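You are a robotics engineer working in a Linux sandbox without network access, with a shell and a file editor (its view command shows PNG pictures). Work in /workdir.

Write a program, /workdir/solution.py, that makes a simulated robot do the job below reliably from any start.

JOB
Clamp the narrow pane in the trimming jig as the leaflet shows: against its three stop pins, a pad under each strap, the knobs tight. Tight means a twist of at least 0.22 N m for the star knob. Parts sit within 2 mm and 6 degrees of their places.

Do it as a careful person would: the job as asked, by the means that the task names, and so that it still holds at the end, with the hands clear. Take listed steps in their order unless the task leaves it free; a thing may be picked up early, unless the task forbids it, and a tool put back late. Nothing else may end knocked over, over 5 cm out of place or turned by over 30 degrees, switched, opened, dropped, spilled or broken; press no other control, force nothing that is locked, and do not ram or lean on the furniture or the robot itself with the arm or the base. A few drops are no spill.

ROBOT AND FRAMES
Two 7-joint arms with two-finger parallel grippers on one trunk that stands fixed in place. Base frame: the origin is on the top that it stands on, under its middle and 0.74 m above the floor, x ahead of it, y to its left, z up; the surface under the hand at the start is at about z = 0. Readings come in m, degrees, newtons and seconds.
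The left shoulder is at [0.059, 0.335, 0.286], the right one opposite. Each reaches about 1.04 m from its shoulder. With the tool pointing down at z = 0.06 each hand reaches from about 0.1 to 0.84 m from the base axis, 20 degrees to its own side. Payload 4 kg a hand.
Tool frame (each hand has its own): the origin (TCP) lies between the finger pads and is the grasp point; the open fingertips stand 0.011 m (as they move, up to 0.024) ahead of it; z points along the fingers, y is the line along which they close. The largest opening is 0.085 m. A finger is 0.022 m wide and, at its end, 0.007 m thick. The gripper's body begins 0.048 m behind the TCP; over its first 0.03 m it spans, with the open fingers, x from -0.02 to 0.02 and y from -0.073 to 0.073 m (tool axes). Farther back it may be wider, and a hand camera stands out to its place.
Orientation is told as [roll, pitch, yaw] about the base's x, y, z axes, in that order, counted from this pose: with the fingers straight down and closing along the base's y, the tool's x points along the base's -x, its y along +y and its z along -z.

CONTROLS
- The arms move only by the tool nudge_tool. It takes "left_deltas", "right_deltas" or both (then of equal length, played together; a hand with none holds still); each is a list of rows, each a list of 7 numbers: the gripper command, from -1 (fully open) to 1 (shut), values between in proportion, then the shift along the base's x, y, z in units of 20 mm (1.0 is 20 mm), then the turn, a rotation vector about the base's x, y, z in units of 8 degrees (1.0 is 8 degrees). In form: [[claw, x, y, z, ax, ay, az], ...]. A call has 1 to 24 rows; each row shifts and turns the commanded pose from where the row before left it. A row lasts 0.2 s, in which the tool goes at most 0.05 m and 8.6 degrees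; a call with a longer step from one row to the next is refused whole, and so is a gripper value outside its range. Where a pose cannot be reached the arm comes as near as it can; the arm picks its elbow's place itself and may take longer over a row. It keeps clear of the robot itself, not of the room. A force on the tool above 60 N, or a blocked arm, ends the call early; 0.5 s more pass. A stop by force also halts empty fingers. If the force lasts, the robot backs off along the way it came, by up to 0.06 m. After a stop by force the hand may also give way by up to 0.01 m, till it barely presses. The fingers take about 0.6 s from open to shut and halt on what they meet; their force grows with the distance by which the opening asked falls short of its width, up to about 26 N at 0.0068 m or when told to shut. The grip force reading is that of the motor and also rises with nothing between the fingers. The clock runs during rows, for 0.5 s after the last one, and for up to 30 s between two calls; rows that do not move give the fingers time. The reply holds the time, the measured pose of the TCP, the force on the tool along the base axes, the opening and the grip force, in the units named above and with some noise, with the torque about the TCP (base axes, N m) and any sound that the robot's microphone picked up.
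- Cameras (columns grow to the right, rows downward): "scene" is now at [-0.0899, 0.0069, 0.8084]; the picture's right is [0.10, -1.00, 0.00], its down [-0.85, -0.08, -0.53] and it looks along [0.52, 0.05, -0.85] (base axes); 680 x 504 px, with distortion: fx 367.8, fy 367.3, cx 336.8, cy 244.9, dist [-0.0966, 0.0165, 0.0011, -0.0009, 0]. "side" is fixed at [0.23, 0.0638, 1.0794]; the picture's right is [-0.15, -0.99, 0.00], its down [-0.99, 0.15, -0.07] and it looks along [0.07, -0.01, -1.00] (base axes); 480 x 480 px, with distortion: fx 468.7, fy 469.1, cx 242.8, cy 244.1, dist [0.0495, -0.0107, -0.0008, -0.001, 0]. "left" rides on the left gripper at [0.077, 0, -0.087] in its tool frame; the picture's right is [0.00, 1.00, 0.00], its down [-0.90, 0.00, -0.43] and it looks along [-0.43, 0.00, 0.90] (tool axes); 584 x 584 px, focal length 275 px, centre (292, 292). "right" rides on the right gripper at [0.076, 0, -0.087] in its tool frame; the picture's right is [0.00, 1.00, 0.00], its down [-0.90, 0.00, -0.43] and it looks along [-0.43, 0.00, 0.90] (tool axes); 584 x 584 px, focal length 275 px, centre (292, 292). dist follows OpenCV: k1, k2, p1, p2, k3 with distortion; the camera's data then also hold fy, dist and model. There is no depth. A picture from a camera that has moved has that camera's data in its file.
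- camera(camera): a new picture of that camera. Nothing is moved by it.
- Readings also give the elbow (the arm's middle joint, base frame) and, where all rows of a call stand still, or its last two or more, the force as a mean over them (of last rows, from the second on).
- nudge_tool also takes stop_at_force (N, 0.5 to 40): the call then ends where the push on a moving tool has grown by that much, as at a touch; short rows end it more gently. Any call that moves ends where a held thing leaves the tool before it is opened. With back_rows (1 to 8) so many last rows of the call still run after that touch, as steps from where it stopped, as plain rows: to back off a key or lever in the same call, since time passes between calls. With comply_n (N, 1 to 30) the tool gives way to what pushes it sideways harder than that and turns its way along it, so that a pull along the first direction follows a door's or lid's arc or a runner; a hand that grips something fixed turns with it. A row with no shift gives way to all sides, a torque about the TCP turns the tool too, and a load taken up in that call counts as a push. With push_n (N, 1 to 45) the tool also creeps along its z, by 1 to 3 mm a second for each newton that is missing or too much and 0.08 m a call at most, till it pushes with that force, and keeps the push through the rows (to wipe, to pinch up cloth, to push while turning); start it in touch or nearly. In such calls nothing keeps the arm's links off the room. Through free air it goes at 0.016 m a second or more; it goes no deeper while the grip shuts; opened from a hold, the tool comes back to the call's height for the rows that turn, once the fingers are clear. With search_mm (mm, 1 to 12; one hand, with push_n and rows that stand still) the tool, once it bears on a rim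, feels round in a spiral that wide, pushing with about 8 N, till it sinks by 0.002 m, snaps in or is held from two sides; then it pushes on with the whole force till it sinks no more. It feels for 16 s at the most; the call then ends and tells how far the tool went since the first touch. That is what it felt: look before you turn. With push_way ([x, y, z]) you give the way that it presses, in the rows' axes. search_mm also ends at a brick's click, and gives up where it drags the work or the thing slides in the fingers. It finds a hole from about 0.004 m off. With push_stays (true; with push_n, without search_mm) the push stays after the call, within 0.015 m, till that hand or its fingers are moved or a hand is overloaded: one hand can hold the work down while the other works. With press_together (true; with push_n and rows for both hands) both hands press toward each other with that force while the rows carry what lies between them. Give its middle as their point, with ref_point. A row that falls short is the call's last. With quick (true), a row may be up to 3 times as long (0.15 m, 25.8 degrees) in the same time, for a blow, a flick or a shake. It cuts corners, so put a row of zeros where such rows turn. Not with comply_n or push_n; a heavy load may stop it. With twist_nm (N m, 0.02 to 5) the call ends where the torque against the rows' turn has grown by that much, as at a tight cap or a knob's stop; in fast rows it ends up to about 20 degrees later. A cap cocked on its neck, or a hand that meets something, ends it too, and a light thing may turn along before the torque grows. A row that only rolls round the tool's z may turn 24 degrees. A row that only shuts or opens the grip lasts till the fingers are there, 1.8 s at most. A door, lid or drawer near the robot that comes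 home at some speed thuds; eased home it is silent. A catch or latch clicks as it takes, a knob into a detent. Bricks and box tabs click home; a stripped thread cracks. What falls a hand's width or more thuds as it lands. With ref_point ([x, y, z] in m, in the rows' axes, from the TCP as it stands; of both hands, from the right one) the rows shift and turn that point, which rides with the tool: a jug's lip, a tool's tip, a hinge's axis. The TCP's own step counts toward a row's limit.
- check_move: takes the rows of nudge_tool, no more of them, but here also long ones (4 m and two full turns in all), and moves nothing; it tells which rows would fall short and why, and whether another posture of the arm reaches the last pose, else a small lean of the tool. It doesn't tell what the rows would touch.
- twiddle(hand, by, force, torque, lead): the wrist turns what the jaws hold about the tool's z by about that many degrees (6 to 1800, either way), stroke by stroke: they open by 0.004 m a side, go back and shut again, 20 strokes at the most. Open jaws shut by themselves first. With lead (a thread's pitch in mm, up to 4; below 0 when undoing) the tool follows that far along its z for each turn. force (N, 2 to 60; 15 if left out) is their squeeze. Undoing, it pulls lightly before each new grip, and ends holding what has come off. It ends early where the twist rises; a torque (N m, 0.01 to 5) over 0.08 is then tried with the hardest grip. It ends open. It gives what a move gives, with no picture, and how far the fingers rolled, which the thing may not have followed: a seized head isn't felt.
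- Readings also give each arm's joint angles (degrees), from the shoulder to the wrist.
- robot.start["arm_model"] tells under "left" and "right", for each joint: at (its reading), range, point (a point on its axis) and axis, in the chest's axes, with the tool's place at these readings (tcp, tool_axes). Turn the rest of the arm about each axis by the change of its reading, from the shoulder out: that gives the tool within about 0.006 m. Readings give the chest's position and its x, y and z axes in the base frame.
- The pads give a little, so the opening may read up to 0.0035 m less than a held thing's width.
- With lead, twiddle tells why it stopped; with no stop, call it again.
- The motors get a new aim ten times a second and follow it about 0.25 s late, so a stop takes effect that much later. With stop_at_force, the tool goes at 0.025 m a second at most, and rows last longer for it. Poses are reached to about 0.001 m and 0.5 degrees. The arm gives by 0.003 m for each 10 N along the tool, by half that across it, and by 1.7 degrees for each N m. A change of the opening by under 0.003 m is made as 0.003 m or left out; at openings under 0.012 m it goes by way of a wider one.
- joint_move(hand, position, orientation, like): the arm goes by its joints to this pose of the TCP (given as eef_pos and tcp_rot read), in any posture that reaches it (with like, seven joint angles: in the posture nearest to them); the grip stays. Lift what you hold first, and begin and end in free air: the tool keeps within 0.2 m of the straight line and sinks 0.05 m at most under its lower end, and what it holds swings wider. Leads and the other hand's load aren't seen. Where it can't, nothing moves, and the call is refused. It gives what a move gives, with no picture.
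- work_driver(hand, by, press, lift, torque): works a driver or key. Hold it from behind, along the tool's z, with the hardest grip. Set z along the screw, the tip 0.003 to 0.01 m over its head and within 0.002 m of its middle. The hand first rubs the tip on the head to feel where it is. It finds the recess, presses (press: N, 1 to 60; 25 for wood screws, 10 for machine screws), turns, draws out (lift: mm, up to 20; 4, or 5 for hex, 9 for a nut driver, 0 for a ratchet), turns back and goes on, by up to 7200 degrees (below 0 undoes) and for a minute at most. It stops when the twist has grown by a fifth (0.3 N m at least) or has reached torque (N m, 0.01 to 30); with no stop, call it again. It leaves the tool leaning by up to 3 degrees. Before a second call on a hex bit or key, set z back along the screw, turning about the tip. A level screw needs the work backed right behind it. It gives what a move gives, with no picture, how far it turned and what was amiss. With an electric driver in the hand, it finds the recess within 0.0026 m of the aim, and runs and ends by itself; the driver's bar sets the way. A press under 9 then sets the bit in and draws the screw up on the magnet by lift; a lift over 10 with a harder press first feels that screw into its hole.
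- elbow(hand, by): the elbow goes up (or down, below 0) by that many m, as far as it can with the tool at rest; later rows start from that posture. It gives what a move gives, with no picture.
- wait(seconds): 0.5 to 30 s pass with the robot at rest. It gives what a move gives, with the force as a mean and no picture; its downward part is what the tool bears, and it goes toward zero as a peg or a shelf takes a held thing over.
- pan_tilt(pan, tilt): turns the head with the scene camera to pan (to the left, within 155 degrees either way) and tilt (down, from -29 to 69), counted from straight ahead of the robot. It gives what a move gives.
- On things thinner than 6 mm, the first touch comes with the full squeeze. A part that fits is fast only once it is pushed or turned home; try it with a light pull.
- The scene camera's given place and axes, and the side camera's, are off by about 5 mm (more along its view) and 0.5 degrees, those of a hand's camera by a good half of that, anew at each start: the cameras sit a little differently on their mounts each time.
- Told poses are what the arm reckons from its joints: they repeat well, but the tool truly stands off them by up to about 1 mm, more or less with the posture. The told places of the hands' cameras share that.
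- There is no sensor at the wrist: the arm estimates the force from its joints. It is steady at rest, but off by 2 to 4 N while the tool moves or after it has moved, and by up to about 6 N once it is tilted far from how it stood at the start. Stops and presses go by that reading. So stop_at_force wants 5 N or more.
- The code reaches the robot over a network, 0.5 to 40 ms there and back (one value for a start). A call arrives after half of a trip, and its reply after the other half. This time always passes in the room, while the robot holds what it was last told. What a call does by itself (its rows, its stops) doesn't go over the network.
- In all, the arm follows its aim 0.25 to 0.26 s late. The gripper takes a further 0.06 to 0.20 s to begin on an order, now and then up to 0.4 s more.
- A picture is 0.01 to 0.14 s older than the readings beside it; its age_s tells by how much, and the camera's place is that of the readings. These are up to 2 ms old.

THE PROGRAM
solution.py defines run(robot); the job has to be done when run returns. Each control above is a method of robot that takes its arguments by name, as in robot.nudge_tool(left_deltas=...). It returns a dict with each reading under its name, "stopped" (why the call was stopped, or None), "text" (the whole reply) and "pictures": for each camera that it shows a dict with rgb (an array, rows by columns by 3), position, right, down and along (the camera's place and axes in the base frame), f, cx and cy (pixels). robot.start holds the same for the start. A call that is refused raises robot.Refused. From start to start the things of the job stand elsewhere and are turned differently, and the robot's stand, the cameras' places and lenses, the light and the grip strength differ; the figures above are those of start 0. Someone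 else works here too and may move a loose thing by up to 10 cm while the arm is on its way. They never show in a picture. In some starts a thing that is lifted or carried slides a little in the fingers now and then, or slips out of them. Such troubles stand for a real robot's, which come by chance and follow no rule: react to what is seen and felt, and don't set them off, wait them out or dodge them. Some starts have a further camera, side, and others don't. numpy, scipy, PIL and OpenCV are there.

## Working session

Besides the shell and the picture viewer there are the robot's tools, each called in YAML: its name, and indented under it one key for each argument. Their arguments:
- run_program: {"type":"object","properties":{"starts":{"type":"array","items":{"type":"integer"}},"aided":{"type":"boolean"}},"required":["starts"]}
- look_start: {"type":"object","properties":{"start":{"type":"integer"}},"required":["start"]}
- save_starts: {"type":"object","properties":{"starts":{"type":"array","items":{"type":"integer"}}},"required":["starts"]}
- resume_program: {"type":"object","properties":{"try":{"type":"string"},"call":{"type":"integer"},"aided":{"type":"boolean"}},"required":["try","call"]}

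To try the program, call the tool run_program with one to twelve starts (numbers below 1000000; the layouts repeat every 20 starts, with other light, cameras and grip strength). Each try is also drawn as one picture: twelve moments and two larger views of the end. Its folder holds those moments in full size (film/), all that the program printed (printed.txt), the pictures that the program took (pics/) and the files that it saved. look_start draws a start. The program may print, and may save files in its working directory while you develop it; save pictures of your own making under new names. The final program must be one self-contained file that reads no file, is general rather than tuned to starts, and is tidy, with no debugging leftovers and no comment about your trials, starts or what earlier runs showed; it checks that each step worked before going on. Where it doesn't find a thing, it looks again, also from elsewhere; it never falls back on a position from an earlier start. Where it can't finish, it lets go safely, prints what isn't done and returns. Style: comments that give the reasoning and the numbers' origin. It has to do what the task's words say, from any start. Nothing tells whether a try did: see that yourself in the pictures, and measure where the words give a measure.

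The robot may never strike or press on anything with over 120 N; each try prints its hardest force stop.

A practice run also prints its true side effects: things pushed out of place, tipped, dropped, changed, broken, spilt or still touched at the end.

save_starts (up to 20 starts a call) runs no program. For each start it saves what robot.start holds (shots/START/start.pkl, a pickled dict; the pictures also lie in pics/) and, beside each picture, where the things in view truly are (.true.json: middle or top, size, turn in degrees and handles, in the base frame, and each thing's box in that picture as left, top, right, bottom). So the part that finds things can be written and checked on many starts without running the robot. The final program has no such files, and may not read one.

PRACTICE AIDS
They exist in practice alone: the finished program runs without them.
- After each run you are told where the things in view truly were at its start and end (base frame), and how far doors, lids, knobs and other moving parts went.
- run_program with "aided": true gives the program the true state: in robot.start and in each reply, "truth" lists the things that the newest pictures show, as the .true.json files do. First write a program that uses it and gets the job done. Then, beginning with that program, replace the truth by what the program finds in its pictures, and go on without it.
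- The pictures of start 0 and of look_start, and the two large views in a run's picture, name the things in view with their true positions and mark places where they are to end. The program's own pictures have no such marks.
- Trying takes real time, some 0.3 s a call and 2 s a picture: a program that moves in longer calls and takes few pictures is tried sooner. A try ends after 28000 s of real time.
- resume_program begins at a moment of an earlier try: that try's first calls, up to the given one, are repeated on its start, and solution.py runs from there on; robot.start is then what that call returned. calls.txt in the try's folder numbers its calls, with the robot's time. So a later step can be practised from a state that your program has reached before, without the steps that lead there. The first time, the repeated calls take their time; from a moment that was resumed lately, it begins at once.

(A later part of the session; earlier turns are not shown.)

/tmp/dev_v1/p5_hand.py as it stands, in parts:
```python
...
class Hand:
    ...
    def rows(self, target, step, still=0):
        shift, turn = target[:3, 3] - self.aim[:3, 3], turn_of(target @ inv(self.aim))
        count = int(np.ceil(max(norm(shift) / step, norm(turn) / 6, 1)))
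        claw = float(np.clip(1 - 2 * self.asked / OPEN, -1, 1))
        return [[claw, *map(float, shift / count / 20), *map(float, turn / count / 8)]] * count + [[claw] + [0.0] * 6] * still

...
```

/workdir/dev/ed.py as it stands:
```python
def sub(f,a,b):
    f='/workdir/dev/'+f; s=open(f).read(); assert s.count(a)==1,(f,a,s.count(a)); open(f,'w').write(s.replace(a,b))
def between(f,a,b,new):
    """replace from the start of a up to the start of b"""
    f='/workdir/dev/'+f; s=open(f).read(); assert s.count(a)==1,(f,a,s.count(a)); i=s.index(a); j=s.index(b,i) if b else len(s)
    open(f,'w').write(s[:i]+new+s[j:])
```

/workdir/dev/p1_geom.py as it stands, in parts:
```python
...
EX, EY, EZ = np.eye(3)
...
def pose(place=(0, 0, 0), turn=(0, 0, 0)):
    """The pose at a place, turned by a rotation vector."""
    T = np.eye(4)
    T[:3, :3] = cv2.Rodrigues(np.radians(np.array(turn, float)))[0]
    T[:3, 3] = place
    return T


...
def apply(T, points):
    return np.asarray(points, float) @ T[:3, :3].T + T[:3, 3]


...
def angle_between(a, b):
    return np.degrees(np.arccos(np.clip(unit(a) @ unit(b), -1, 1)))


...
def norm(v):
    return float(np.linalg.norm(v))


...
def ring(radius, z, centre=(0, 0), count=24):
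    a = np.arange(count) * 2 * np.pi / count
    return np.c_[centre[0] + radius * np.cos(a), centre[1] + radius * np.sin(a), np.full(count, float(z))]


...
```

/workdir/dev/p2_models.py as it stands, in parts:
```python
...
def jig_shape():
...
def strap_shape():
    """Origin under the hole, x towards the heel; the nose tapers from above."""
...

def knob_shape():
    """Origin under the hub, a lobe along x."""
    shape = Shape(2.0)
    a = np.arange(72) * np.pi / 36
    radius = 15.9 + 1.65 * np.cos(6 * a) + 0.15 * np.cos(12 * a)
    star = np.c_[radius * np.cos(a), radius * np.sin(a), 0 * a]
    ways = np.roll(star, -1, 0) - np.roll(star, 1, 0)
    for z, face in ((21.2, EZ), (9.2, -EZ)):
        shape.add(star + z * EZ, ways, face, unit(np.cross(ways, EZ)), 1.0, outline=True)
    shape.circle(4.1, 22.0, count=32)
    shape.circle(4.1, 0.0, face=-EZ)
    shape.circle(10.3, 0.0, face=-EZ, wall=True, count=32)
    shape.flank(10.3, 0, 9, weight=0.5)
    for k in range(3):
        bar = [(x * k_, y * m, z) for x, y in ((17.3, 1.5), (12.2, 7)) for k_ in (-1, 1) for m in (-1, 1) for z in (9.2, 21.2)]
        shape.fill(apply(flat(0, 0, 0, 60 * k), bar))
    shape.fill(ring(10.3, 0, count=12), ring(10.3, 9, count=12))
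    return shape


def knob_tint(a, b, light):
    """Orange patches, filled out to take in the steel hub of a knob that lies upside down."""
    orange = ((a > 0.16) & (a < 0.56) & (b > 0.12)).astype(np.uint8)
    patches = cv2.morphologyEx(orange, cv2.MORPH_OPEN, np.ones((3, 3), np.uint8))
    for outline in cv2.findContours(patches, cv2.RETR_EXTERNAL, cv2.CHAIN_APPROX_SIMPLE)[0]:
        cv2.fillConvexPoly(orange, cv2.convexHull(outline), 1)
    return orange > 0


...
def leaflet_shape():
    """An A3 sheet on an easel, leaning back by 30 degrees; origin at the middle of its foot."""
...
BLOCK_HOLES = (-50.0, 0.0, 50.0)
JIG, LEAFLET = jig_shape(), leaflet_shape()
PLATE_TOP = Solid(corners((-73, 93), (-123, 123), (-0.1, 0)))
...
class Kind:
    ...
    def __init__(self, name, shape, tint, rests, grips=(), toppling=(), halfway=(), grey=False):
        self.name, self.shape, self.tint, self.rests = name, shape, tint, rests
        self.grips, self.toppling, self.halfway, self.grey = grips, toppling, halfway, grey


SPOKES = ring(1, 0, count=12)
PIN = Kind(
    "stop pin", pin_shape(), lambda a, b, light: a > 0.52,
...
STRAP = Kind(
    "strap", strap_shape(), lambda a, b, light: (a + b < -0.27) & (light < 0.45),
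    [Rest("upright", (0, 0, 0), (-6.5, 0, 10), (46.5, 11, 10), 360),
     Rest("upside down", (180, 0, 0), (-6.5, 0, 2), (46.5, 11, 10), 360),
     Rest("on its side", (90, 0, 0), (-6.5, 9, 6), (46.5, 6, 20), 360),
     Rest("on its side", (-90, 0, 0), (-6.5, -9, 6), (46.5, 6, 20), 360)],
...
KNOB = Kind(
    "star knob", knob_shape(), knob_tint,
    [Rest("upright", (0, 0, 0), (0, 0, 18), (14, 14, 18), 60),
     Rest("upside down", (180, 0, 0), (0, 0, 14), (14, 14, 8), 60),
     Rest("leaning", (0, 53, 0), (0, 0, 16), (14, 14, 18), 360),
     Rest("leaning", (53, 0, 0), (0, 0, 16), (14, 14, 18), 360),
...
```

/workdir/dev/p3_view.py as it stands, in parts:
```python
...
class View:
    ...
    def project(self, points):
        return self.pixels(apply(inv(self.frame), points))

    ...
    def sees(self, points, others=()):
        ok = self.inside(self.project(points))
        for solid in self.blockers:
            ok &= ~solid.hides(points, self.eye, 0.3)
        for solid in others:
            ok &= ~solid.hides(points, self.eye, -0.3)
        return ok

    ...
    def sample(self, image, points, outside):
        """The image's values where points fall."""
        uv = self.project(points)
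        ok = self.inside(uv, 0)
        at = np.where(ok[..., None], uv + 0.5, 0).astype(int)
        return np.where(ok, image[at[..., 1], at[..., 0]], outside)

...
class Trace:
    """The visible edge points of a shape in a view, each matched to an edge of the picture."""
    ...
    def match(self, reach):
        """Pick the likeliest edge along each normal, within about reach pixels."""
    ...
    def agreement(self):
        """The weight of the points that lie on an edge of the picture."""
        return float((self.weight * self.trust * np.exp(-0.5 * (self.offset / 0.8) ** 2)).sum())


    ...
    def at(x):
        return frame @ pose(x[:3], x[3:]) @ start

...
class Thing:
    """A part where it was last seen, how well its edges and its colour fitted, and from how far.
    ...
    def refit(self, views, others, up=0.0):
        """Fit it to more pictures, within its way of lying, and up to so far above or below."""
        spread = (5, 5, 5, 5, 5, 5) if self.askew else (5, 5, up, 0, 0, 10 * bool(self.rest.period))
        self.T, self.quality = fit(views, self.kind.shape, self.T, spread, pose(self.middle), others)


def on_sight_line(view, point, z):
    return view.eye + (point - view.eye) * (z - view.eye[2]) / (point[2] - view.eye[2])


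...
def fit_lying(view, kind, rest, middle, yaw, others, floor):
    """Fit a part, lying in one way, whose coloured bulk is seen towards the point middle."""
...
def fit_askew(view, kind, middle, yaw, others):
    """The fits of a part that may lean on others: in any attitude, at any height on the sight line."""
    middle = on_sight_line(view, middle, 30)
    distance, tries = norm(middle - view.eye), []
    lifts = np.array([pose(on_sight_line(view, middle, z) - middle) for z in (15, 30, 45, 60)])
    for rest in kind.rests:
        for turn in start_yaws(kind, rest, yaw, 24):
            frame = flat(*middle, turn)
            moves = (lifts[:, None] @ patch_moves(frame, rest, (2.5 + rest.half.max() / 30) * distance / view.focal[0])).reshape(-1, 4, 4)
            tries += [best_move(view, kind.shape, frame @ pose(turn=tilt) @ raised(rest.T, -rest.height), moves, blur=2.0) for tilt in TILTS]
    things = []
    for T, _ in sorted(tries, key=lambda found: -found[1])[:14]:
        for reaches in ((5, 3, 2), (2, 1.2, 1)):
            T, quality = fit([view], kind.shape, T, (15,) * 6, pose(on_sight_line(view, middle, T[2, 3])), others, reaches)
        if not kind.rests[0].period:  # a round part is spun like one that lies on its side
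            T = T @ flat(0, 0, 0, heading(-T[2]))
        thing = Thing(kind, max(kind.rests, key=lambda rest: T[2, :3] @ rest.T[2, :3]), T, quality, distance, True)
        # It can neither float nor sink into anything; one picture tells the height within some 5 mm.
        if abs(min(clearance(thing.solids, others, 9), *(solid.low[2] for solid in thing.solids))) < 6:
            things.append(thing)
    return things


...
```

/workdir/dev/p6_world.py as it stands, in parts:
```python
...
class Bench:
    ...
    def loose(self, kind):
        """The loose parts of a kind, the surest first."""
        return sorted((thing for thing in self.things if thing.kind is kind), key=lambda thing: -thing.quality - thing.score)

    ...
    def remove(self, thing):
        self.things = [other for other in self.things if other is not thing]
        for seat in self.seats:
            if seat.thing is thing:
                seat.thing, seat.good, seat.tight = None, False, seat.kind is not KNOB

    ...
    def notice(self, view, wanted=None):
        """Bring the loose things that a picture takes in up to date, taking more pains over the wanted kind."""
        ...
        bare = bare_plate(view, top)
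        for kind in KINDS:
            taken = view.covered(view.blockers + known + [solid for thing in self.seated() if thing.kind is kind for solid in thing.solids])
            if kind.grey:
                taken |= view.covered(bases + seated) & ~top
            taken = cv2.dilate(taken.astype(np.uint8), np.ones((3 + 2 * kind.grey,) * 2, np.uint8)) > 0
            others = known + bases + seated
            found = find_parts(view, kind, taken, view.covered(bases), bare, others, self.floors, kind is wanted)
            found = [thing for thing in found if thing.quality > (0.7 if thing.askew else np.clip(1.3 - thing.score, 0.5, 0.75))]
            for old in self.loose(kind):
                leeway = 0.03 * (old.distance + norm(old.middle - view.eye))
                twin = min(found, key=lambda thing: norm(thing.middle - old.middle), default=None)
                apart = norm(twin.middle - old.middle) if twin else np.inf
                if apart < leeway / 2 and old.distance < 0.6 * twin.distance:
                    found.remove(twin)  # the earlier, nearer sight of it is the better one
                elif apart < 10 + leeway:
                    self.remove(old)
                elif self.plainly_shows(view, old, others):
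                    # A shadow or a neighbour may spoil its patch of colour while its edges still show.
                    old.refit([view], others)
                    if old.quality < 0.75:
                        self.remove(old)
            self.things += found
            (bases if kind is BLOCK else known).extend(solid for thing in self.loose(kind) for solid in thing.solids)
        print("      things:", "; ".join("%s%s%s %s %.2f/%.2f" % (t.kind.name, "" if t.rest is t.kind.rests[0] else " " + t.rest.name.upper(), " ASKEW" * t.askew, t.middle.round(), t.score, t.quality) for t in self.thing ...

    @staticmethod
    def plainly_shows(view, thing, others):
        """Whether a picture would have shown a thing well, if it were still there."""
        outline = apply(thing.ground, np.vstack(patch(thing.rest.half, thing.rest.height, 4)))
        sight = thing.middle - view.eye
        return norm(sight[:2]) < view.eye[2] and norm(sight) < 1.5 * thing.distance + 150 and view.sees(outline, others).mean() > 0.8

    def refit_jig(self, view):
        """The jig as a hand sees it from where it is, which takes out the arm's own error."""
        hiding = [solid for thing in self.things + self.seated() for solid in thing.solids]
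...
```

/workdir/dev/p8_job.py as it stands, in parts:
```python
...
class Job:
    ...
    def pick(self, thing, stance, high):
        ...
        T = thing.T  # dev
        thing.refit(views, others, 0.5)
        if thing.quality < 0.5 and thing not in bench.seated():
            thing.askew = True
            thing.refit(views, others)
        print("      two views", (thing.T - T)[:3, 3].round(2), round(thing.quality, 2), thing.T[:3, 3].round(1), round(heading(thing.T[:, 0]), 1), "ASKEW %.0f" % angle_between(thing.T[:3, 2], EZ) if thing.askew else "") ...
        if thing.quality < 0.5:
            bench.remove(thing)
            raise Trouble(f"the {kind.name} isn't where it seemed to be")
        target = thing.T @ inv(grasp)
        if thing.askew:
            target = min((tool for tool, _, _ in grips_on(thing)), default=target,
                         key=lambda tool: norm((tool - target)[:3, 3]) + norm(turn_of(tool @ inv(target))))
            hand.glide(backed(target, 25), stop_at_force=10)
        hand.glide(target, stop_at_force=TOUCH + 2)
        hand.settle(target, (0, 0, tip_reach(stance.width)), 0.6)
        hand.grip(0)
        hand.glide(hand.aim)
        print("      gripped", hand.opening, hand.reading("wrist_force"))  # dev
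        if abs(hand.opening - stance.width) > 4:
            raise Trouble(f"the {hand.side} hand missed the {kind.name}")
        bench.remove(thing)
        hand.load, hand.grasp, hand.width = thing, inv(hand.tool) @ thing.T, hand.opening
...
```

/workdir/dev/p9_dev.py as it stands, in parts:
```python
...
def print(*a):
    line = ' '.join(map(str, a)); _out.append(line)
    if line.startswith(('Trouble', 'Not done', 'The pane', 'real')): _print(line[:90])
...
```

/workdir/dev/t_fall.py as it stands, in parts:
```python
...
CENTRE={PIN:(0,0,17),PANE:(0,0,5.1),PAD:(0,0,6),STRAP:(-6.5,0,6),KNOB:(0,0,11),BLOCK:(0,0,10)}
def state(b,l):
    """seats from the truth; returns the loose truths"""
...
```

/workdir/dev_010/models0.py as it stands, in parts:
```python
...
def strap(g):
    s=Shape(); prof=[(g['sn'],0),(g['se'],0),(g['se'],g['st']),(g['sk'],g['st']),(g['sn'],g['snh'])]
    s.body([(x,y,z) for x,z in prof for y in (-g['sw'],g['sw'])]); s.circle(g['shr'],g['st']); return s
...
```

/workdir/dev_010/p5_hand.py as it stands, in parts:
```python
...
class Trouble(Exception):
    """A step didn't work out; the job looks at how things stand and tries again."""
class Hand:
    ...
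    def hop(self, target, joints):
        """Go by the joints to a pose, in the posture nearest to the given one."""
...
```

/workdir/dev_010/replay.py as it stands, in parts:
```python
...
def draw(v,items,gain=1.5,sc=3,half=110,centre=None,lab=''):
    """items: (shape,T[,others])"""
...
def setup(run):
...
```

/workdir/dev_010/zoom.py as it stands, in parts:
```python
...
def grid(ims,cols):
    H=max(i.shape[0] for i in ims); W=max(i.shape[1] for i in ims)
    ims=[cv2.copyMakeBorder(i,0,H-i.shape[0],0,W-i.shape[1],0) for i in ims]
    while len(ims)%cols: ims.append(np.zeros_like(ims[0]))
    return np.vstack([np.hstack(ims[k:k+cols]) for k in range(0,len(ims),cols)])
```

View /workdir/pics/m.png

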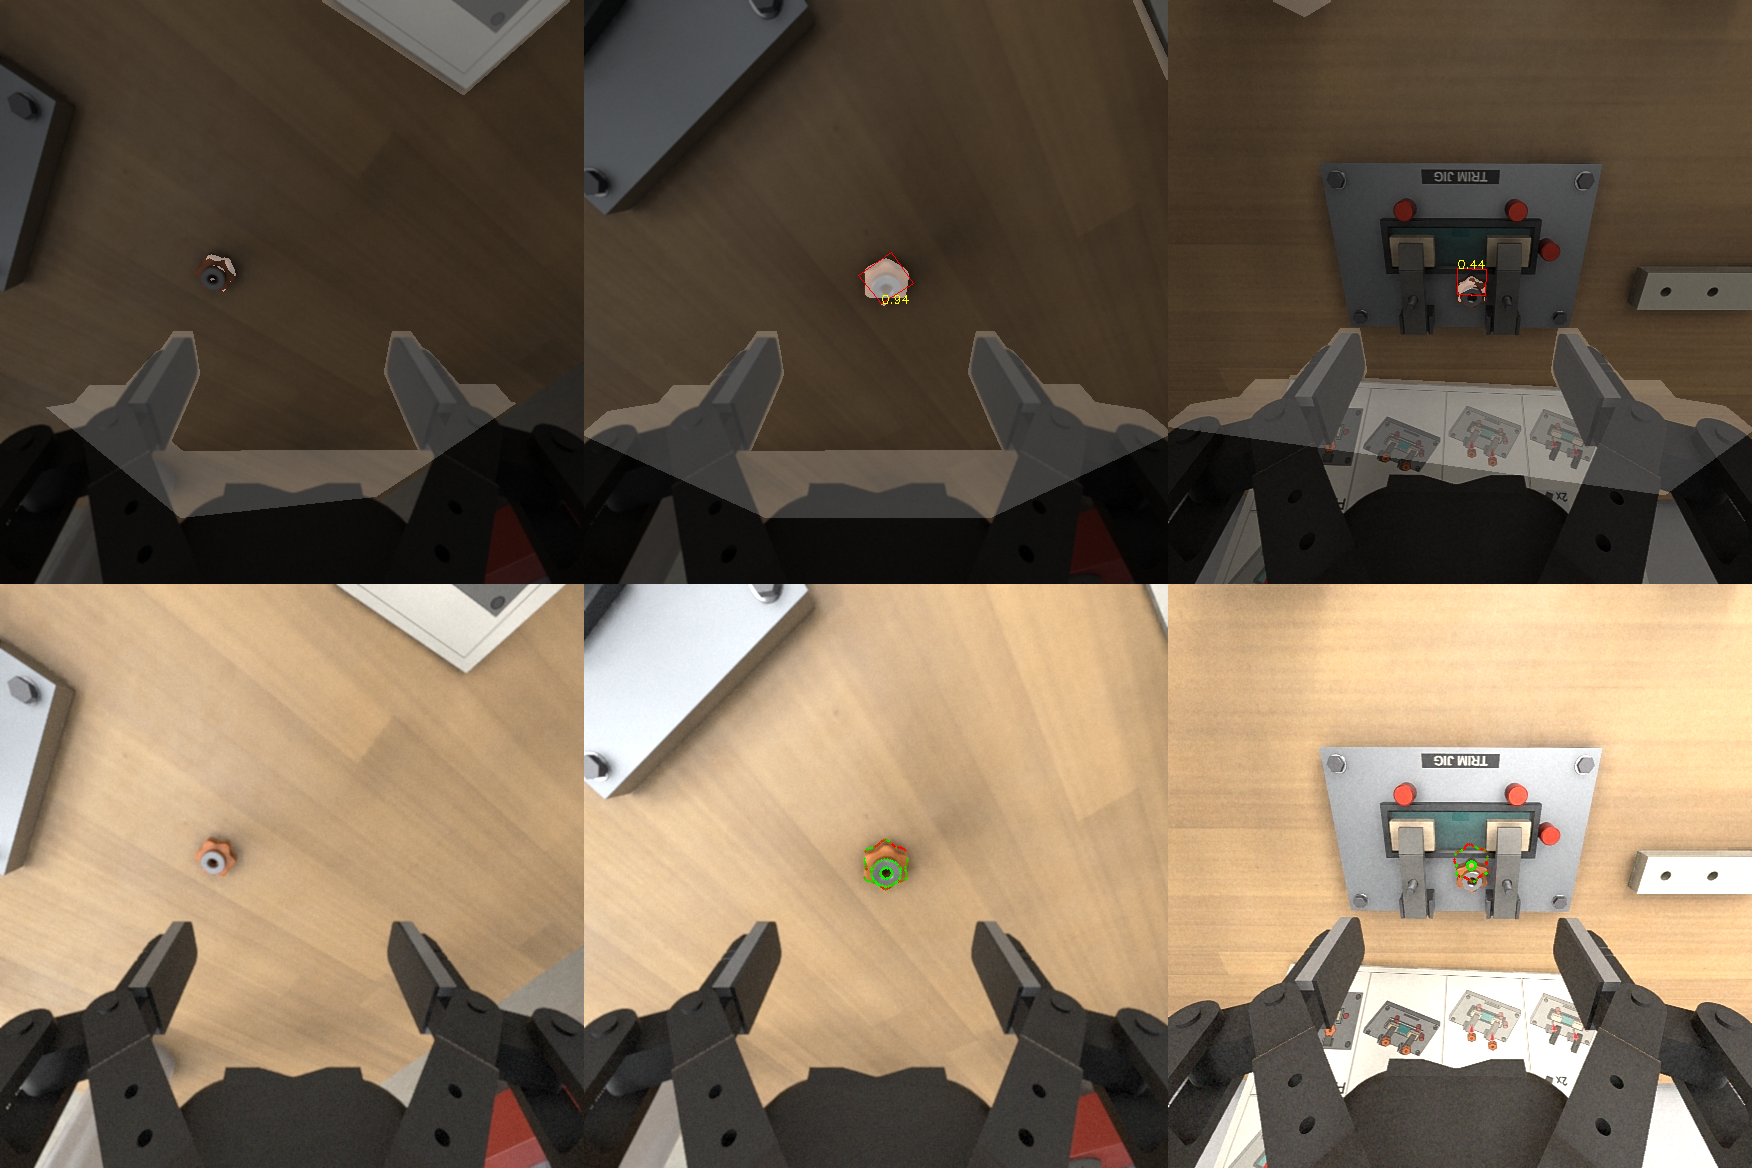

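```bash
cd /workdir && cat > dev/t_kt.py <<'E'
import sys; sys.argv=['x','none']; __name__='x'; exec(open('/workdir/dev/t_fall.py').read())
for run,idx in (('012_start1003',(109,111,112,113,114)),('012_start1008',(113,114,115,116,147,148)),('012_start1012',(105,106,107)),('012_start1000',(99,100)),('012_start1002',(134,135))):
    L,job,b=setup(run)
    for i in idx:
        l=L['log'][i]; v=at(b,i); a_,b_,li,_=v.tints
        for t in l['read']['truth_of']:
            if t['name'] in ('star knob','stop pin'):
                c=1000*np.array(t['centre'])
                if t['name']=='stop pin':
                    if i!=idx[0]: continue
                    pts=np.vstack([ring(r,c[2]+17,c[:2]) for r in (3,6,8)])
                else: pts=np.vstack([ring(r,c[2]+(-2 if t['tilt']>170 else 11),c[:2]) for r in (12,13.5)])
                ok=v.sees(pts)
                if ok.mean()<0.8: continue
                A,B=v.sample(a_,pts,0),v.sample(b_,pts,0)
                print(run[-4:],i,t['name'],t['tilt'],'a',np.percentile(A,[30,50,80]),'b',np.percentile(B,[30,50,80]))
E
python3 dev/t_kt.py
```

```text
1003 109 star knob 180 a [-0.    0.25  0.28] b [-0.2   0.03  0.1 ]
1003 111 star knob 180 a [-0.    0.32  0.35] b [-0.19  0.21  0.3 ]
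1003 112 star knob 180 a [0.08 0.31 0.34] b [-0.12  0.17  0.25]
1003 113 star knob 0 a [0.33 0.34 0.37] b [0.23 0.28 0.36]
1003 113 star knob 180 a [0.24 0.34 0.37] b [0.05 0.28 0.39]
1003 114 star knob 180 a [-0.    0.31  0.35] b [-0.2   0.22  0.3 ]
1008 113 stop pin 0 a [0.89 0.92 0.95] b [-0.06 -0.04 -0.02]
1008 113 stop pin 0 a [0.88 0.89 0.92] b [-0.06 -0.05 -0.03]
1008 113 stop pin 0 a [0.87 0.9  0.92] b [-0.08 -0.06 -0.03]
1008 113 star knob 180 a [0.06 0.32 0.37] b [-0.14  0.17  0.29]
1008 114 star knob 180 a [0.05 0.27 0.33] b [-0.15  0.09  0.21]
1008 115 star knob 180 a [-0.2  -0.09  0.05] b [-0.33 -0.28 -0.16]
1008 116 star knob 180 a [-0.18 -0.11  0.13] b [-0.32 -0.28 -0.08]
1008 147 star knob 0 a [0.31 0.33 0.35] b [0.25 0.3  0.37]
1008 148 star knob 0 a [0.32 0.33 0.35] b [0.2  0.23 0.29]
1008 148 star knob 180 a [-0.05  0.29  0.34] b [-0.2   0.08  0.18]
1012 105 stop pin 0 a [-0.21 -0.13  0.43] b [-0.33 -0.32 -0.23]
1012 105 stop pin 0 a [-0.16  0.12  0.53] b [-0.25 -0.23 -0.18]
1012 105 stop pin 0 a [-0.22  0.09  0.51] b [-0.28 -0.26 -0.2 ]
1012 105 star knob 0 a [-0.06  0.18  0.32] b [-0.13  0.03  0.29]
1012 105 star knob 180 a [-0.02  0.01  0.14] b [-0.07 -0.01  0.05]
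1012 106 star knob 0 a [-0.03  0.09  0.34] b [-0.13 -0.06  0.29]
1012 106 star knob 180 a [-0.07  0.02  0.19] b [-0.13  0.02  0.12]
1012 107 star knob 180 a [0.1  0.3  0.34] b [-0.12  0.13  0.23]
1000 99 star knob 0 a [0.34 0.35 0.38] b [0.26 0.31 0.36]
1000 100 star knob 0 a [0.34 0.36 0.37] b [0.25 0.3  0.37]
1002 134 star knob 53 a [0.32 0.36 0.39] b [0.21 0.36 0.47]
1002 135 star knob 53 a [0.11 0.35 0.4 ] b [0.03 0.32 0.5 ]
```

```bash
cd /workdir && python3 - <<'E'
exec(open('/workdir/dev/ed.py').read())
sub('p2_models.py','(a > 0.16) & (a < 0.56) & (b > 0.12)).astype','(a > 0.16) & (a < 0.56) & (b > a - 0.3)).astype')
E
python3 dev/t_dbg.py 012_start1003:109:knob 012_start1008:114:knob 012_start1012:107:knob >/dev/null; cat dev/t_detect.py; cat > dev/t_k2.py <<'E'
import sys; sys.argv=['x','none']; __name__='x'; exec(open('/workdir/dev/t_fall.py').read())
ims=[]; _p=print
for run,idx in (('012_start1003',(109,110,111,112,113,114)),('012_start1008',(113,114,115,116,147,148)),('012_start1012',(105,106,107,108,109)),('012_start1007',(100,101,102))):
    L,job,b=setup(run)
    for i in idx:
        l=L['log'][i]; loose=[x for x in state(b,l) if x[0] is KNOB and x[2]['tilt']>5]
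        if not loose: continue
        k,c,t=loose[0]; b.things=[]; v=at(b,i); t0=time.time(); print=lambda *a:None
        b.notice(v,KNOB); print=_p
        th=min(b.loose(KNOB),key=lambda th:norm(apply(th.T,CENTRE[k])-c),default=None)
        s='%s %d true %s tilt %d'%(run[-4:],i,c,t['tilt'])
        if th and norm(apply(th.T,CENTRE[k])-c)<40:
            print(s,'| err',(apply(th.T,CENTRE[k])-c).round(1),'tilt %.0f'%angle_between(th.T[:3,2],EZ),th.rest.name,'ASKEW'*th.askew,'%.2f/%.2f'%(th.score,th.quality),'%.1fs'%(time.time()-t0))
            ims.append(draw(v,[(KNOB.shape,th.T)],centre=v.project(c),half=45,sc=3.5,lab='%s %d'%(run[-4:],i)))
        else:
            print(s,'| NOT FOUND'); ims.append(draw(v,[],centre=np.clip(v.project(c),0,583),half=45,sc=3.5,lab='%s %d none'%(run[-4:],i)))
cv2.imwrite('/workdir/pics/m.png',grid(ims,6))
E
python3 dev/t_k2.py
```

```text
import sys,time,io,contextlib
exec(open('/workdir/dev/replay.py').read())
NAME={'stop pin':PIN,'narrow framed pane':PANE,'plywood pad':PAD,'short clamp strap':STRAP,'star knob':KNOB,'pin block':BLOCK}
def truth(s):
    T={}
    for f in glob.glob(f'/workdir/shots/{s}/pics/*.true.json'):
        for t in json.load(open(f))['things']: T[(t['name'],tuple(t['centre']))]=t
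    return list(T.values())
class Shot:
    class Refused(Exception): pass
    def __init__(s,n): s.start=pickle.load(open(f'/workdir/shots/{n}/start.pkl','rb'))
    def camera(s,camera): return s.start
def compare(b,v,Th):
    out=[]
    for kind in KINDS:
        tt=[t for t in Th if NAME.get(t['name']) is kind]
        for f in b.loose(kind):
            c=apply(f.T,(-6.5,0,0) if kind is STRAP else (0,0,17) if kind is PIN else (0,0,0))[:2]; d=[norm(c-1000*np.array(t['centre'][:2])) for t in tt]; t=tt[int(np.argmin(d))]
            dy=wrap(heading(f.T[:,0])-t['yaw']-{STRAP:90,KNOB:0}.get(kind,90),f.rest.period) if f.rest.period else 0
            out.append('%s%s(%.0f,%.0f|%.2f,%.2f)%s'%('FALSE:' if min(d)>20 else '',kind.name.split()[-1],min(d),dy,f.score,f.quality,'' if f.rest.name=='upright' else f.rest.name.upper()))
        for t in tt:
            p=1000*np.array([t['centre']])
            if v.sees(p)[0] and not any(norm(f.middle[:2]-p[0,:2])<20 for f in b.loose(kind)) and norm((p[0]-v.eye)[:2])<1.2*v.eye[2]: out.append('MISS:'+kind.name)
    return ' '.join(out)
if __name__=='__main__':
  for s in map(int,sys.argv[2:]):
    job=Job(Shot(s)); b=job.bench; Th=truth(s); v=b.look(); b.jig=find_jig(v); b.leaflet=find_leaflet(v)
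    for cam in sys.argv[1].split(','):
        t0=time.time(); b.things=[]; v=b.look({h.side:h for h in b.hands}.get(cam))
        with contextlib.redirect_stdout(io.StringIO()): b.notice(v)
        print(s,cam,'%.1fs'%(time.time()-t0),compare(b,v,Th))
1003 109 true [ 397. -270.   11.] tilt 180 | err [-0.2  0.8 -0. ] tilt 180 upside down  1.00/0.72 3.1s
1003 110 true [ 397. -270.   11.] tilt 180 | err [-1.5  1.6 -0. ] tilt 180 upside down  0.91/0.75 1.6s
1003 111 true [ 397. -270.   11.] tilt 180 | err [0.  0.7 0. ] tilt 180 upside down  0.94/0.70 4.0s
1003 112 true [ 397. -270.   11.] tilt 180 | err [-0.5  0.7 -0. ] tilt 180 upside down  0.94/0.68 5.5s
1003 113 true [ 397. -270.   11.] tilt 180 | err [-1.   1.4 -0. ] tilt 180 upside down  0.96/0.78 2.3s
1003 114 true [ 397. -270.   11.] tilt 180 | err [-0.3  0.8  0. ] tilt 180 upside down  0.94/0.69 5.8s
1008 113 true [ 351. -188.   31.] tilt 180 | err [-0.8 -0.  -0. ] tilt 180 upside down  0.88/0.79 25.6s
1008 114 true [ 351. -188.   31.] tilt 180 | err [-0.3 -0.  -0. ] tilt 180 upside down  0.81/0.82 0.9s
1008 115 true [ 351. -188.   31.] tilt 180 | err [-9.5 23.5 13.7] tilt 90 on its side  0.56/0.85 5.2s
1008 116 true [ 351. -188.   31.] tilt 180 | err [-16.2  24.6   4. ] tilt 53 leaning  0.62/0.82 3.7s
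1008 147 true [ 351. -188.   31.] tilt 180 | err [-1.8  1.6 -0. ] tilt 180 upside down  0.50/0.81 0.6s
1008 148 true [ 351. -188.   31.] tilt 180 | err [-0.1  0.5  0. ] tilt 180 upside down  1.00/0.80 1.0s
1012 105 true [ 401. -303.   11.] tilt 180 | err [-18.    6.5  -0. ] tilt 0 upright  0.83/0.71 13.3s
1012 106 true [ 401. -303.   11.] tilt 180 | err [-11.5  -2.1   0. ] tilt 180 upside down  0.89/0.88 8.3s
1012 107 true [ 401. -303.   11.] tilt 180 | err [0.6 0.1 0. ] tilt 180 upside down  0.94/0.74 4.0s
1012 108 true [ 401. -303.   11.] tilt 180 | err [0.2 0.3 0. ] tilt 180 upside down  1.00/0.74 4.0s
1012 109 true [ 401. -303.   11.] tilt 180 | NOT FOUND
1007 100 true [ 327. -277.   17.] tilt 90 | err [-5.4  0.8  0.2] tilt 90 on its side  0.75/0.78 7.4s
1007 101 true [ 327. -277.   17.] tilt 90 | err [-0.5 -0.   0.2] tilt 90 on its side  0.88/0.85 3.4s
1007 102 true [ 327. -277.   17.] tilt 90 | err [-0.4  0.2  0.2] tilt 90 on its side  0.91/0.82 4.0s
```

View /workdir/pics/m.png

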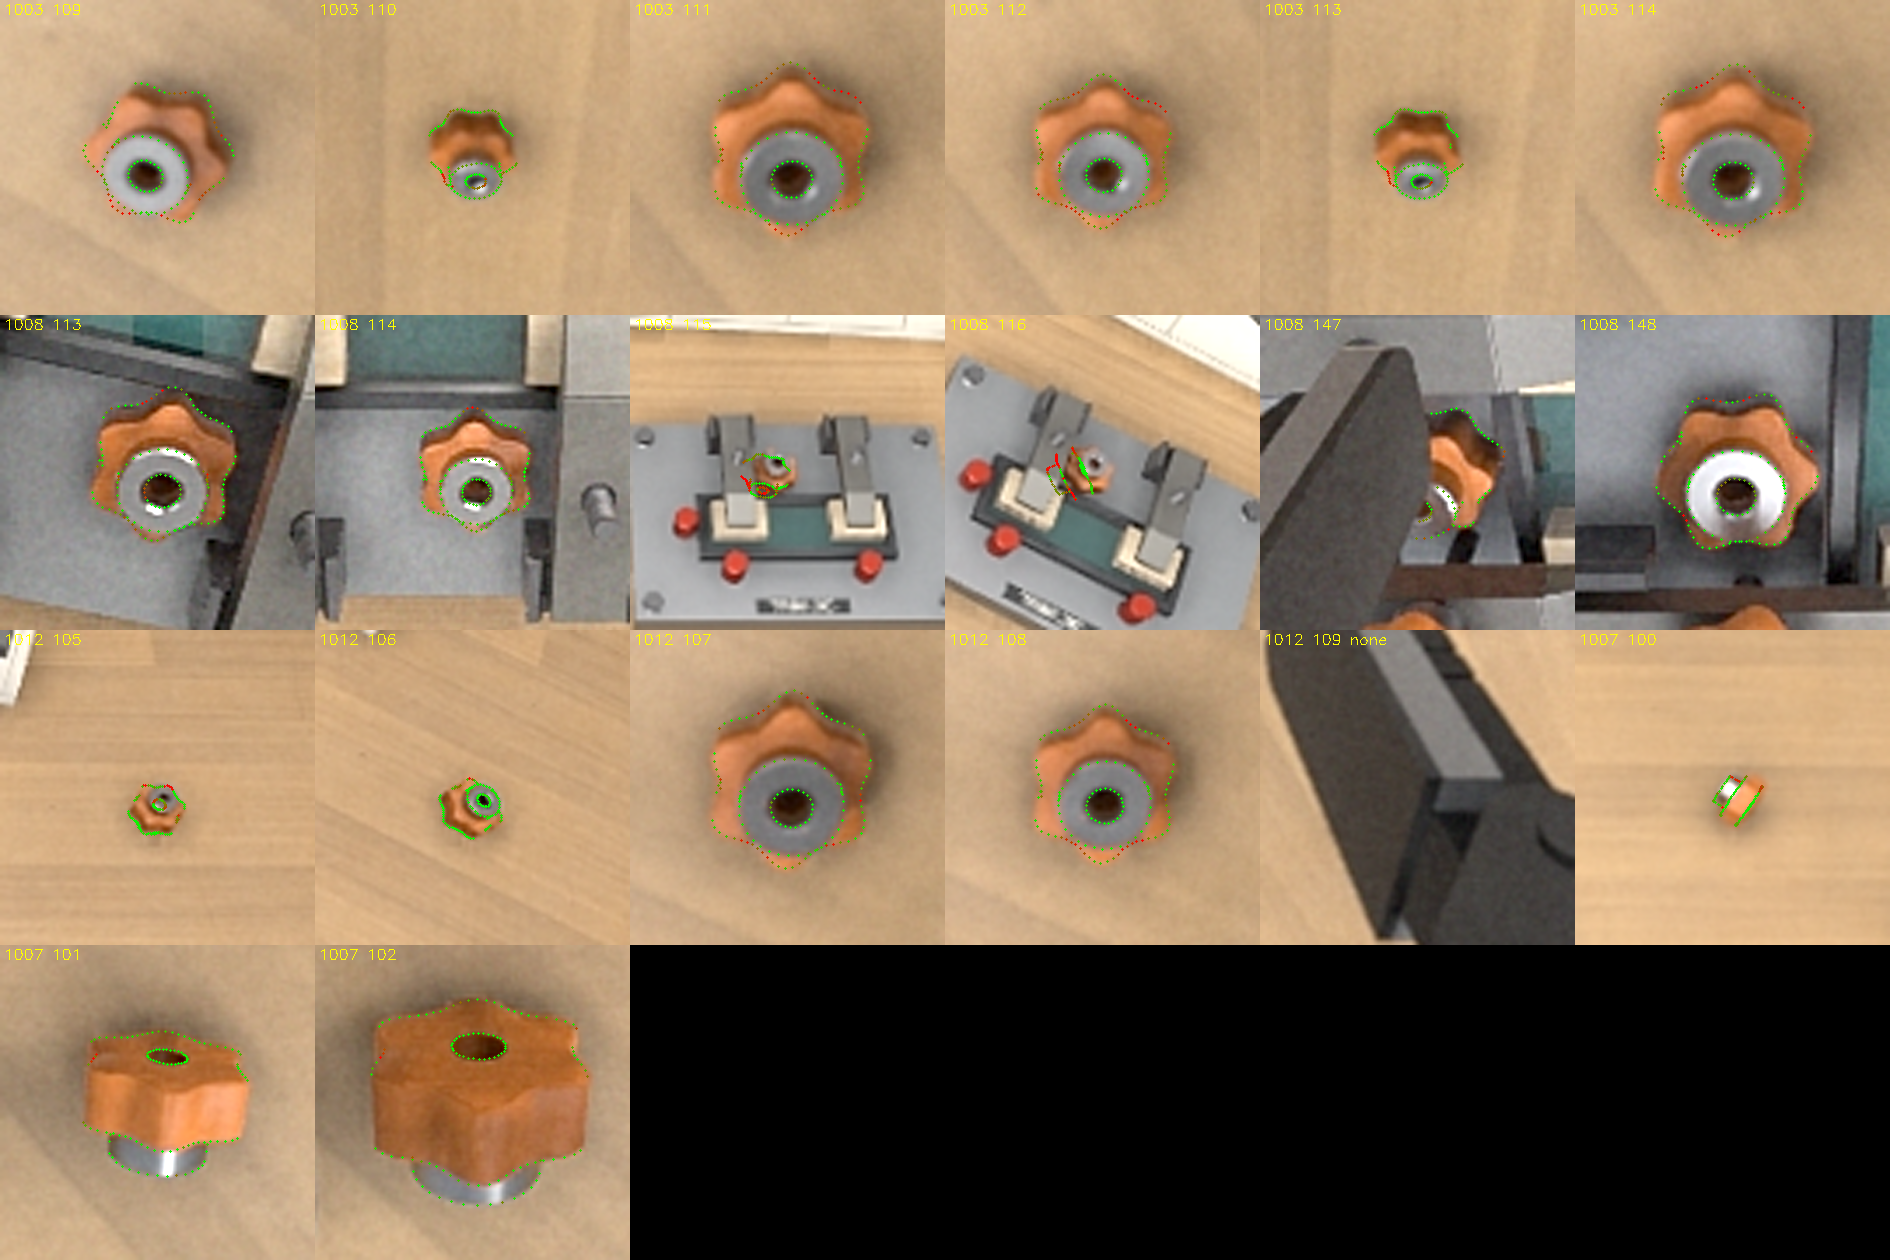

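```bash
cd /workdir && cat > dev/t_k3.py <<'E'
import sys; sys.argv=['x','none']; __name__='x'; exec(open('/workdir/dev/t_fall.py').read())
for run,idx in (('012_start1003',(109,110,111,112,113,114)),('012_start1008',(113,114,147,148)),('012_start1012',(107,108)),('012_start1000',(99,100,101))):
    L,job,b=setup(run)
    for i in idx:
        l=L['log'][i]; loose=[x for x in state(b,l) if x[0] is KNOB]; v=at(b,i)
        for k,c,t in loose:
            if not v.sees(c[None])[0]: continue
            print(run[-4:],i,t['tilt'],'%.0f'%norm(c-v.eye),[round(fit_lying(v,KNOB,r,c,0,[],c[2]-11).quality,2) for r in KNOB.rests])
E
python3 dev/t_k3.py
```

```text
1003 109 180 254 [np.float64(0.54), np.float64(0.71), np.float64(0.44), np.float64(0.41), np.float64(0.42), np.float64(0.48)]
1003 110 180 444 [np.float64(0.63), np.float64(0.75), np.float64(0.56), np.float64(0.59), np.float64(0.61), np.float64(0.57)]
1003 111 180 205 [np.float64(0.51), np.float64(0.7), np.float64(0.43), np.float64(0.41), np.float64(0.49), np.float64(0.45)]
1003 112 180 232 [np.float64(0.54), np.float64(0.68), np.float64(0.47), np.float64(0.44), np.float64(0.47), np.float64(0.45)]
1003 113 180 444 [np.float64(0.59), np.float64(0.78), np.float64(0.52), np.float64(0.55), np.float64(0.64), np.float64(0.54)]
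1003 114 180 205 [np.float64(0.52), np.float64(0.69), np.float64(0.43), np.float64(0.42), np.float64(0.48), np.float64(0.46)]
1008 113 180 228 [np.float64(0.53), np.float64(0.79), np.float64(0.57), np.float64(0.54), np.float64(0.53), np.float64(0.52)]
1008 114 180 285 [np.float64(0.58), np.float64(0.81), np.float64(0.57), np.float64(0.59), np.float64(0.63), np.float64(0.58)]
1008 148 180 213 [np.float64(0.59), np.float64(0.8), np.float64(0.52), np.float64(0.56), np.float64(0.61), np.float64(0.52)]
1012 107 180 200 [np.float64(0.56), np.float64(0.74), np.float64(0.47), np.float64(0.48), np.float64(0.49), np.float64(0.47)]
1012 108 180 227 [np.float64(0.54), np.float64(0.73), np.float64(0.5), np.float64(0.47), np.float64(0.48), np.float64(0.44)]
1000 99 0 240 [np.float64(0.89), np.float64(0.42), np.float64(0.52), np.float64(0.52), np.float64(0.45), np.float64(0.45)]
1000 100 0 202 [np.float64(0.92), np.float64(0.35), np.float64(0.5), np.float64(0.52), np.float64(0.44), np.float64(0.43)]
1000 101 0 152 [np.float64(0.85), np.float64(0.34), np.float64(0.39), np.float64(0.41), np.float64(0.4), np.float64(0.35)]
```

```bash
cd /workdir && python3 - <<'E'
exec(open('/workdir/dev/ed.py').read())
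sub('p2_models.py','''def knob_shape():''','''def nose_shape():
    """The edges at the strap's tip, which alone tell its top from its underside."""
    shape = strap_shape()
    shape.rows = shape.rows[shape.rows[:, 0] < -40]
    shape.rows[:, 12] = 1
    return shape


def knob_shape():''')
sub('p2_models.py','JIG, LEAFLET = jig_shape(), leaflet_shape()','JIG, LEAFLET, NOSE = jig_shape(), leaflet_shape(), nose_shape()')
sub('p2_models.py','''        self.grips, self.toppling, self.halfway, self.grey = grips, toppling, halfway, grey
''','''        self.grips, self.toppling, self.halfway, self.grey = grips, toppling, halfway, grey

    def nearest_rest(self, T):
        return max(self.rests, key=lambda rest: T[2, :3] @ rest.T[2, :3])
''')
sub('p3_view.py','Thing(kind, max(kind.rests, key=lambda rest: T[2, :3] @ rest.T[2, :3]), T, quality, distance, True)','Thing(kind, kind.nearest_rest(T), T, quality, distance, True)')
sub('p3_view.py','''def on_sight_line(view, point, z):''','''def right_way_up(strap, views, others):
    """A strap as it was taken to lie, or else turned over, whichever suits its nose in some close pictures."""
    def likeness(thing):
        traces = [Trace(view, NOSE, thing.T, others).match(1) for view in views]
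        return sum(trace.agreement() for trace in traces) / max(sum(trace.weight.sum() for trace in traces), 1)

    T = strap.T @ pose((0, 0, 11.9), (180, 0, 0))
    turned = Thing(STRAP, STRAP.nearest_rest(T), T, 0.0, 0.0, strap.askew)
    turned.refit(views, others, 0.5)
    print("      nose", round(likeness(strap), 2), round(likeness(turned), 2))  # dev
    return turned if likeness(turned) > likeness(strap) + 0.03 else strap


def on_sight_line(view, point, z):''')
sub('p8_job.py','''            raise Trouble(f"the {kind.name} isn't where it seemed to be")
''','''            raise Trouble(f"the {kind.name} isn't where it seemed to be")
        truer = right_way_up(thing, views, others) if kind is STRAP else thing
        if truer is not thing:
            bench.remove(thing)
            bench.things.append(truer)
            raise Trouble("the strap lies the other way up than it seemed")
''')
E
cat > dev/t_flip2.py <<'E'
import sys; exec(open('/workdir/dev/t_fall.py').read().split("\nif __name__")[0])
_p=print
for d in sorted(glob.glob('/workdir/runs/01[12]*')):
    txt=open(d+'/dev.txt').read(); L=None
    for m in re.finditer(r'pick strap (upright|upside down|on its side)[^\n]*\n(?:[^\n]*hop[^\n]*\n)*\s*\[pic (\d+)[^\n]*\n[^\n]*things[^\n]*\n\s*\[pic (\d+)',txt):
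        if L is None: L,job,b=setup(os.path.basename(d))
        i,j=int(m[2]),int(m[3]); l=L['log'][j]; views=[at(b,i),at(b,j)]
        loose=[x for x in state(b,l) if x[0] is STRAP]
        if not loose: continue
        tcp=1000*np.array(l['read'][l['cam']+'_eef_pos']); k,c,t=min(loose,key=lambda x:norm(x[1]-tcp))
        if 3<t['tilt']<177: continue
        out=[]; true=int(t['tilt']>90)
        for rest in (STRAP.rests[true],STRAP.rests[1-true]):
            th=fit_lying(views[0],STRAP,rest,c+4*EZ,t['yaw']+90,[],c[2]-6); th.refit(views,[],0.5)
            print=lambda *a:out.append('%+.2f'%(a[1]-a[2])); r=right_way_up(th,views,[]); print=_p
            out.append('ok' if r.rest is STRAP.rests[true] else 'WRONG')
        print(d[-8:],j,'UD' if true else '  ',*out)
E
python3 dev/t_flip2.py
```

```text
tart1007 66    +0.19 ok -0.18 ok
tart1010 49    +0.47 ok -0.47 ok
tart1010 53    +0.45 ok -0.44 ok
tart1018 52    +0.47 ok -0.46 ok
tart1018 56    +0.40 ok -0.40 ok
tart1000 74    +0.23 ok -0.23 ok
tart1000 80    +0.20 ok -0.19 ok
tart1001 110    +0.17 ok -0.23 ok
tart1001 114    +0.24 ok -0.21 ok
tart1001 120    +0.27 ok -0.27 ok
tart1002 102    +0.19 ok -0.18 ok
tart1002 106    +0.19 ok -0.21 ok
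tart1002 112    +0.52 ok -0.52 ok
tart1003 64    +0.25 ok -0.15 ok
tart1003 68    +0.14 ok -0.12 ok
tart1003 74    +0.49 ok -0.49 ok
tart1003 78    +0.27 ok -0.25 ok
tart1003 81    +0.22 ok -0.22 ok
tart1003 84    +0.26 ok -0.26 ok
tart1004 99    +0.46 ok -0.47 ok
tart1004 105    +0.56 ok -0.56 ok
tart1007 67    +0.24 ok -0.24 ok
tart1007 73    +0.26 ok -0.25 ok
tart1007 77    +0.31 ok -0.30 ok
tart1008 91    +0.25 ok -0.23 ok
tart1008 95    +0.19 ok -0.17 ok
tart1008 101    +0.30 ok -0.30 ok
tart1008 105    +0.20 ok -0.17 ok
tart1012 64    +0.34 ok -0.35 ok
tart1012 70    +0.19 ok -0.13 ok
tart1012 80    +0.13 ok -0.13 ok
tart1012 84 UD +0.17 ok -0.19 ok
tart1013 66    +0.30 ok -0.30 ok
tart1013 70    +0.23 ok -0.22 ok
tart1013 76    +0.49 ok -0.47 ok
tart1016 66    +0.41 ok -0.41 ok
tart1016 71    +0.42 ok -0.42 ok
tart1016 79    +0.44 ok -0.44 ok
tart1017 59    +0.56 ok -0.54 ok
tart1017 65    +0.59 ok -0.59 ok
tart1017 69    +0.40 ok -0.40 ok
tart1019 70    +0.22 ok -0.23 ok
tart1019 76    +0.22 ok -0.21 ok
```

```bash
cd /workdir && python3 - <<'E'
exec(open('/workdir/dev/ed.py').read())
sub('p6_world.py','''            found = [thing for thing in found if thing.quality > (0.7 if thing.askew else np.clip(1.3 - thing.score, 0.5, 0.75))]
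''','''            found = [thing for thing in found if self.credible(thing)]
''')
sub('p6_world.py','''    @staticmethod
    def plainly_shows(''','''    def credible(self, thing):
        """True parts mostly fit their edges with a quality over 0.7, look-alikes under 0.6.  Less
        will do with a good patch of colour, or where an earlier picture showed the part too."""
        if any(norm(old.middle - thing.middle) < 6 for old in self.loose(thing.kind)):
            return thing.quality > 0.55
        return thing.quality > (0.7 if thing.askew else np.clip(1.3 - thing.score, 0.5, 0.75))

    @staticmethod
    def plainly_shows(''')
E
for s in 1004 1003 1019 1008; do echo "### $s"; grep -n -B8 "isn't where it seemed\|pad slipped" runs/012_start$s/dev.txt | cut -c1-330 | grep -v " hop "; done
```

```text
### 1004
371-== right pad t=604
372-   pick pad upright [407. 334.  11.] left lean 0 cost 2.3 spare 12 None
375-      [pic 72 call 345]
376-      things: star knob [ 380. -281.   18.] 0.64/0.91; strap [ 473. -202.   10.] 0.91/0.80; star knob [ 215. -216.   18.] 0.80/0.94; strap [ 339. -196.   10.] 0.98/0.87; pad [407. 334.  11.] 0.30/0.98; pin block [405. 270.  19.] 0.85/0.86
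377-      [pic 73 call 348]
378-      two views [-0.    0.46  0.  ] 0.0 [407.5 334.9   0. ] 90.0 ASKEW 0
379:Trouble: the pad isn't where it seemed to be.
### 1003
207-      judge pane [-0.6  0.8 -0. ] 0.0 q0.77 off 0.00 
208-== left pad t=321
209-   pick pad upright [202. -43.  11.] right lean 0 cost 0.6 spare 12 None
211-      [pic 36 call 189]
212-      things: star knob [ 179. -320.   18.] 0.96/0.79; star knob [ 451. -335.   18.] 0.94/0.73; pad [ 209. -186.   11.] 1.00/0.77; strap [ 320. -272.   10.] 0.89/0.90; strap [ 435. -191.   10.] 0.81/0.82; pin block [405. 270.  19.] 0.72/0.86; pad [202. -42.  11.] 1.00/0.87
213-      [pic 37 call 192]
214-      two views [0.39 0.37 1.36] 0.04 [202.8 -42.    1.4] 126.8 ASKEW 0
215:Trouble: the pad isn't where it seemed to be.
### 1019
68-      judge end stop pin [ 0.4 -0.2 -0. ] 0.0 q0.97 off 0.20 
69-== left stop pin t=125
70-   pick stop pin upright [470. -89.  24.] left lean 0 cost 0.0 spare 12 None
72-      [pic 15 call 70]
73-      things: pad [ 260. -412.   11.] 1.00/0.89; pad [ 183. -361.   11.] 0.88/0.81; strap [ 375. -477.   10.] 0.89/0.87; strap [ 386. -630.   10.] 0.57/0.86; pane [215.  -4.   7.] 0.91/0.77; pin block [405.  20.  19.] 0.83/0.84; stop pin [470. -90.  24.] 0.89/0.95; stop pin [467.  46.  24.] 0.89/0.91
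74-      [pic 16 call 73]
75-      two views [0.06 0.18 0.21] 0.02 [469.7 -89.6   0.2] 0.0 ASKEW 0
76:Trouble: the stop pin isn't where it seemed to be.
### 1008
459-      load 0 0 0 [-0.   -0.07 -0.71] [0. 0. 0.] 0.87
460-      load 0 15 0 [-0.   -0.03 -0.18] [ 0. -0. -0.] 0.86
461-      load 10 15 24 [-0.65 -0.02 -0.08] [ 0.  -5.7  0.2] 0.89
462-   put pad in right pad [ 304. -231.   60.] lean 30 cost 6.7 spare 8
463-      stress skipped no hand reaches over [ 187. -407.   95.]
464-      REFUSED [ 238. -329.  132.] [ -3.  14. -18. 135.  13.  49.   6.]
465-      REFUSED [ 220. -300.  127.] [  4.  14. -19. 137.  11.  48.   6.]
466-      stopped: stopped (right hand): the held thing left the tool; the commanded pose is now the measured one
467:Trouble: the pad slipped out of the right hand.
--
1216-      things: pin block [353.  70.  19.] 0.69/0.95; star knob [ 362. -190.   38.] 0.43/0.81
1217-   pick star knob upright [ 362. -190.   38.] right lean 0 cost 2.1 spare 12 None
1220-      [pic 211 call 1096]
1221-      things: pin block [353.  70.  19.] 0.69/0.95; star knob [ 362. -190.   38.] 0.43/0.81
1222-      [pic 212 call 1099]
1223-      two views [-0.23 -2.14 -1.31] 0.37 [ 361.9 -192.4   18.7] 3.1 ASKEW 4
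1224:Trouble: the star knob isn't where it seemed to be.
--
1592-      things: pin block [353.  70.  19.] 0.72/0.95; star knob [ 357. -186.   45.] 0.39/0.76
1593-   pick star knob upright [ 357. -186.   45.] right lean 0 cost 2.6 spare 5 None
1596-      [pic 273 call 1405]
1597-      things: pin block [353.  70.  19.] 0.72/0.95; star knob [ 357. -186.   45.] 0.39/0.76
1598-      [pic 274 call 1408]
1599-      two views [0.26 0.88 0.69] 0.36 [ 356.9 -184.8   28.2] 11.9 ASKEW 3
1600:Trouble: the star knob isn't where it seemed to be.
```

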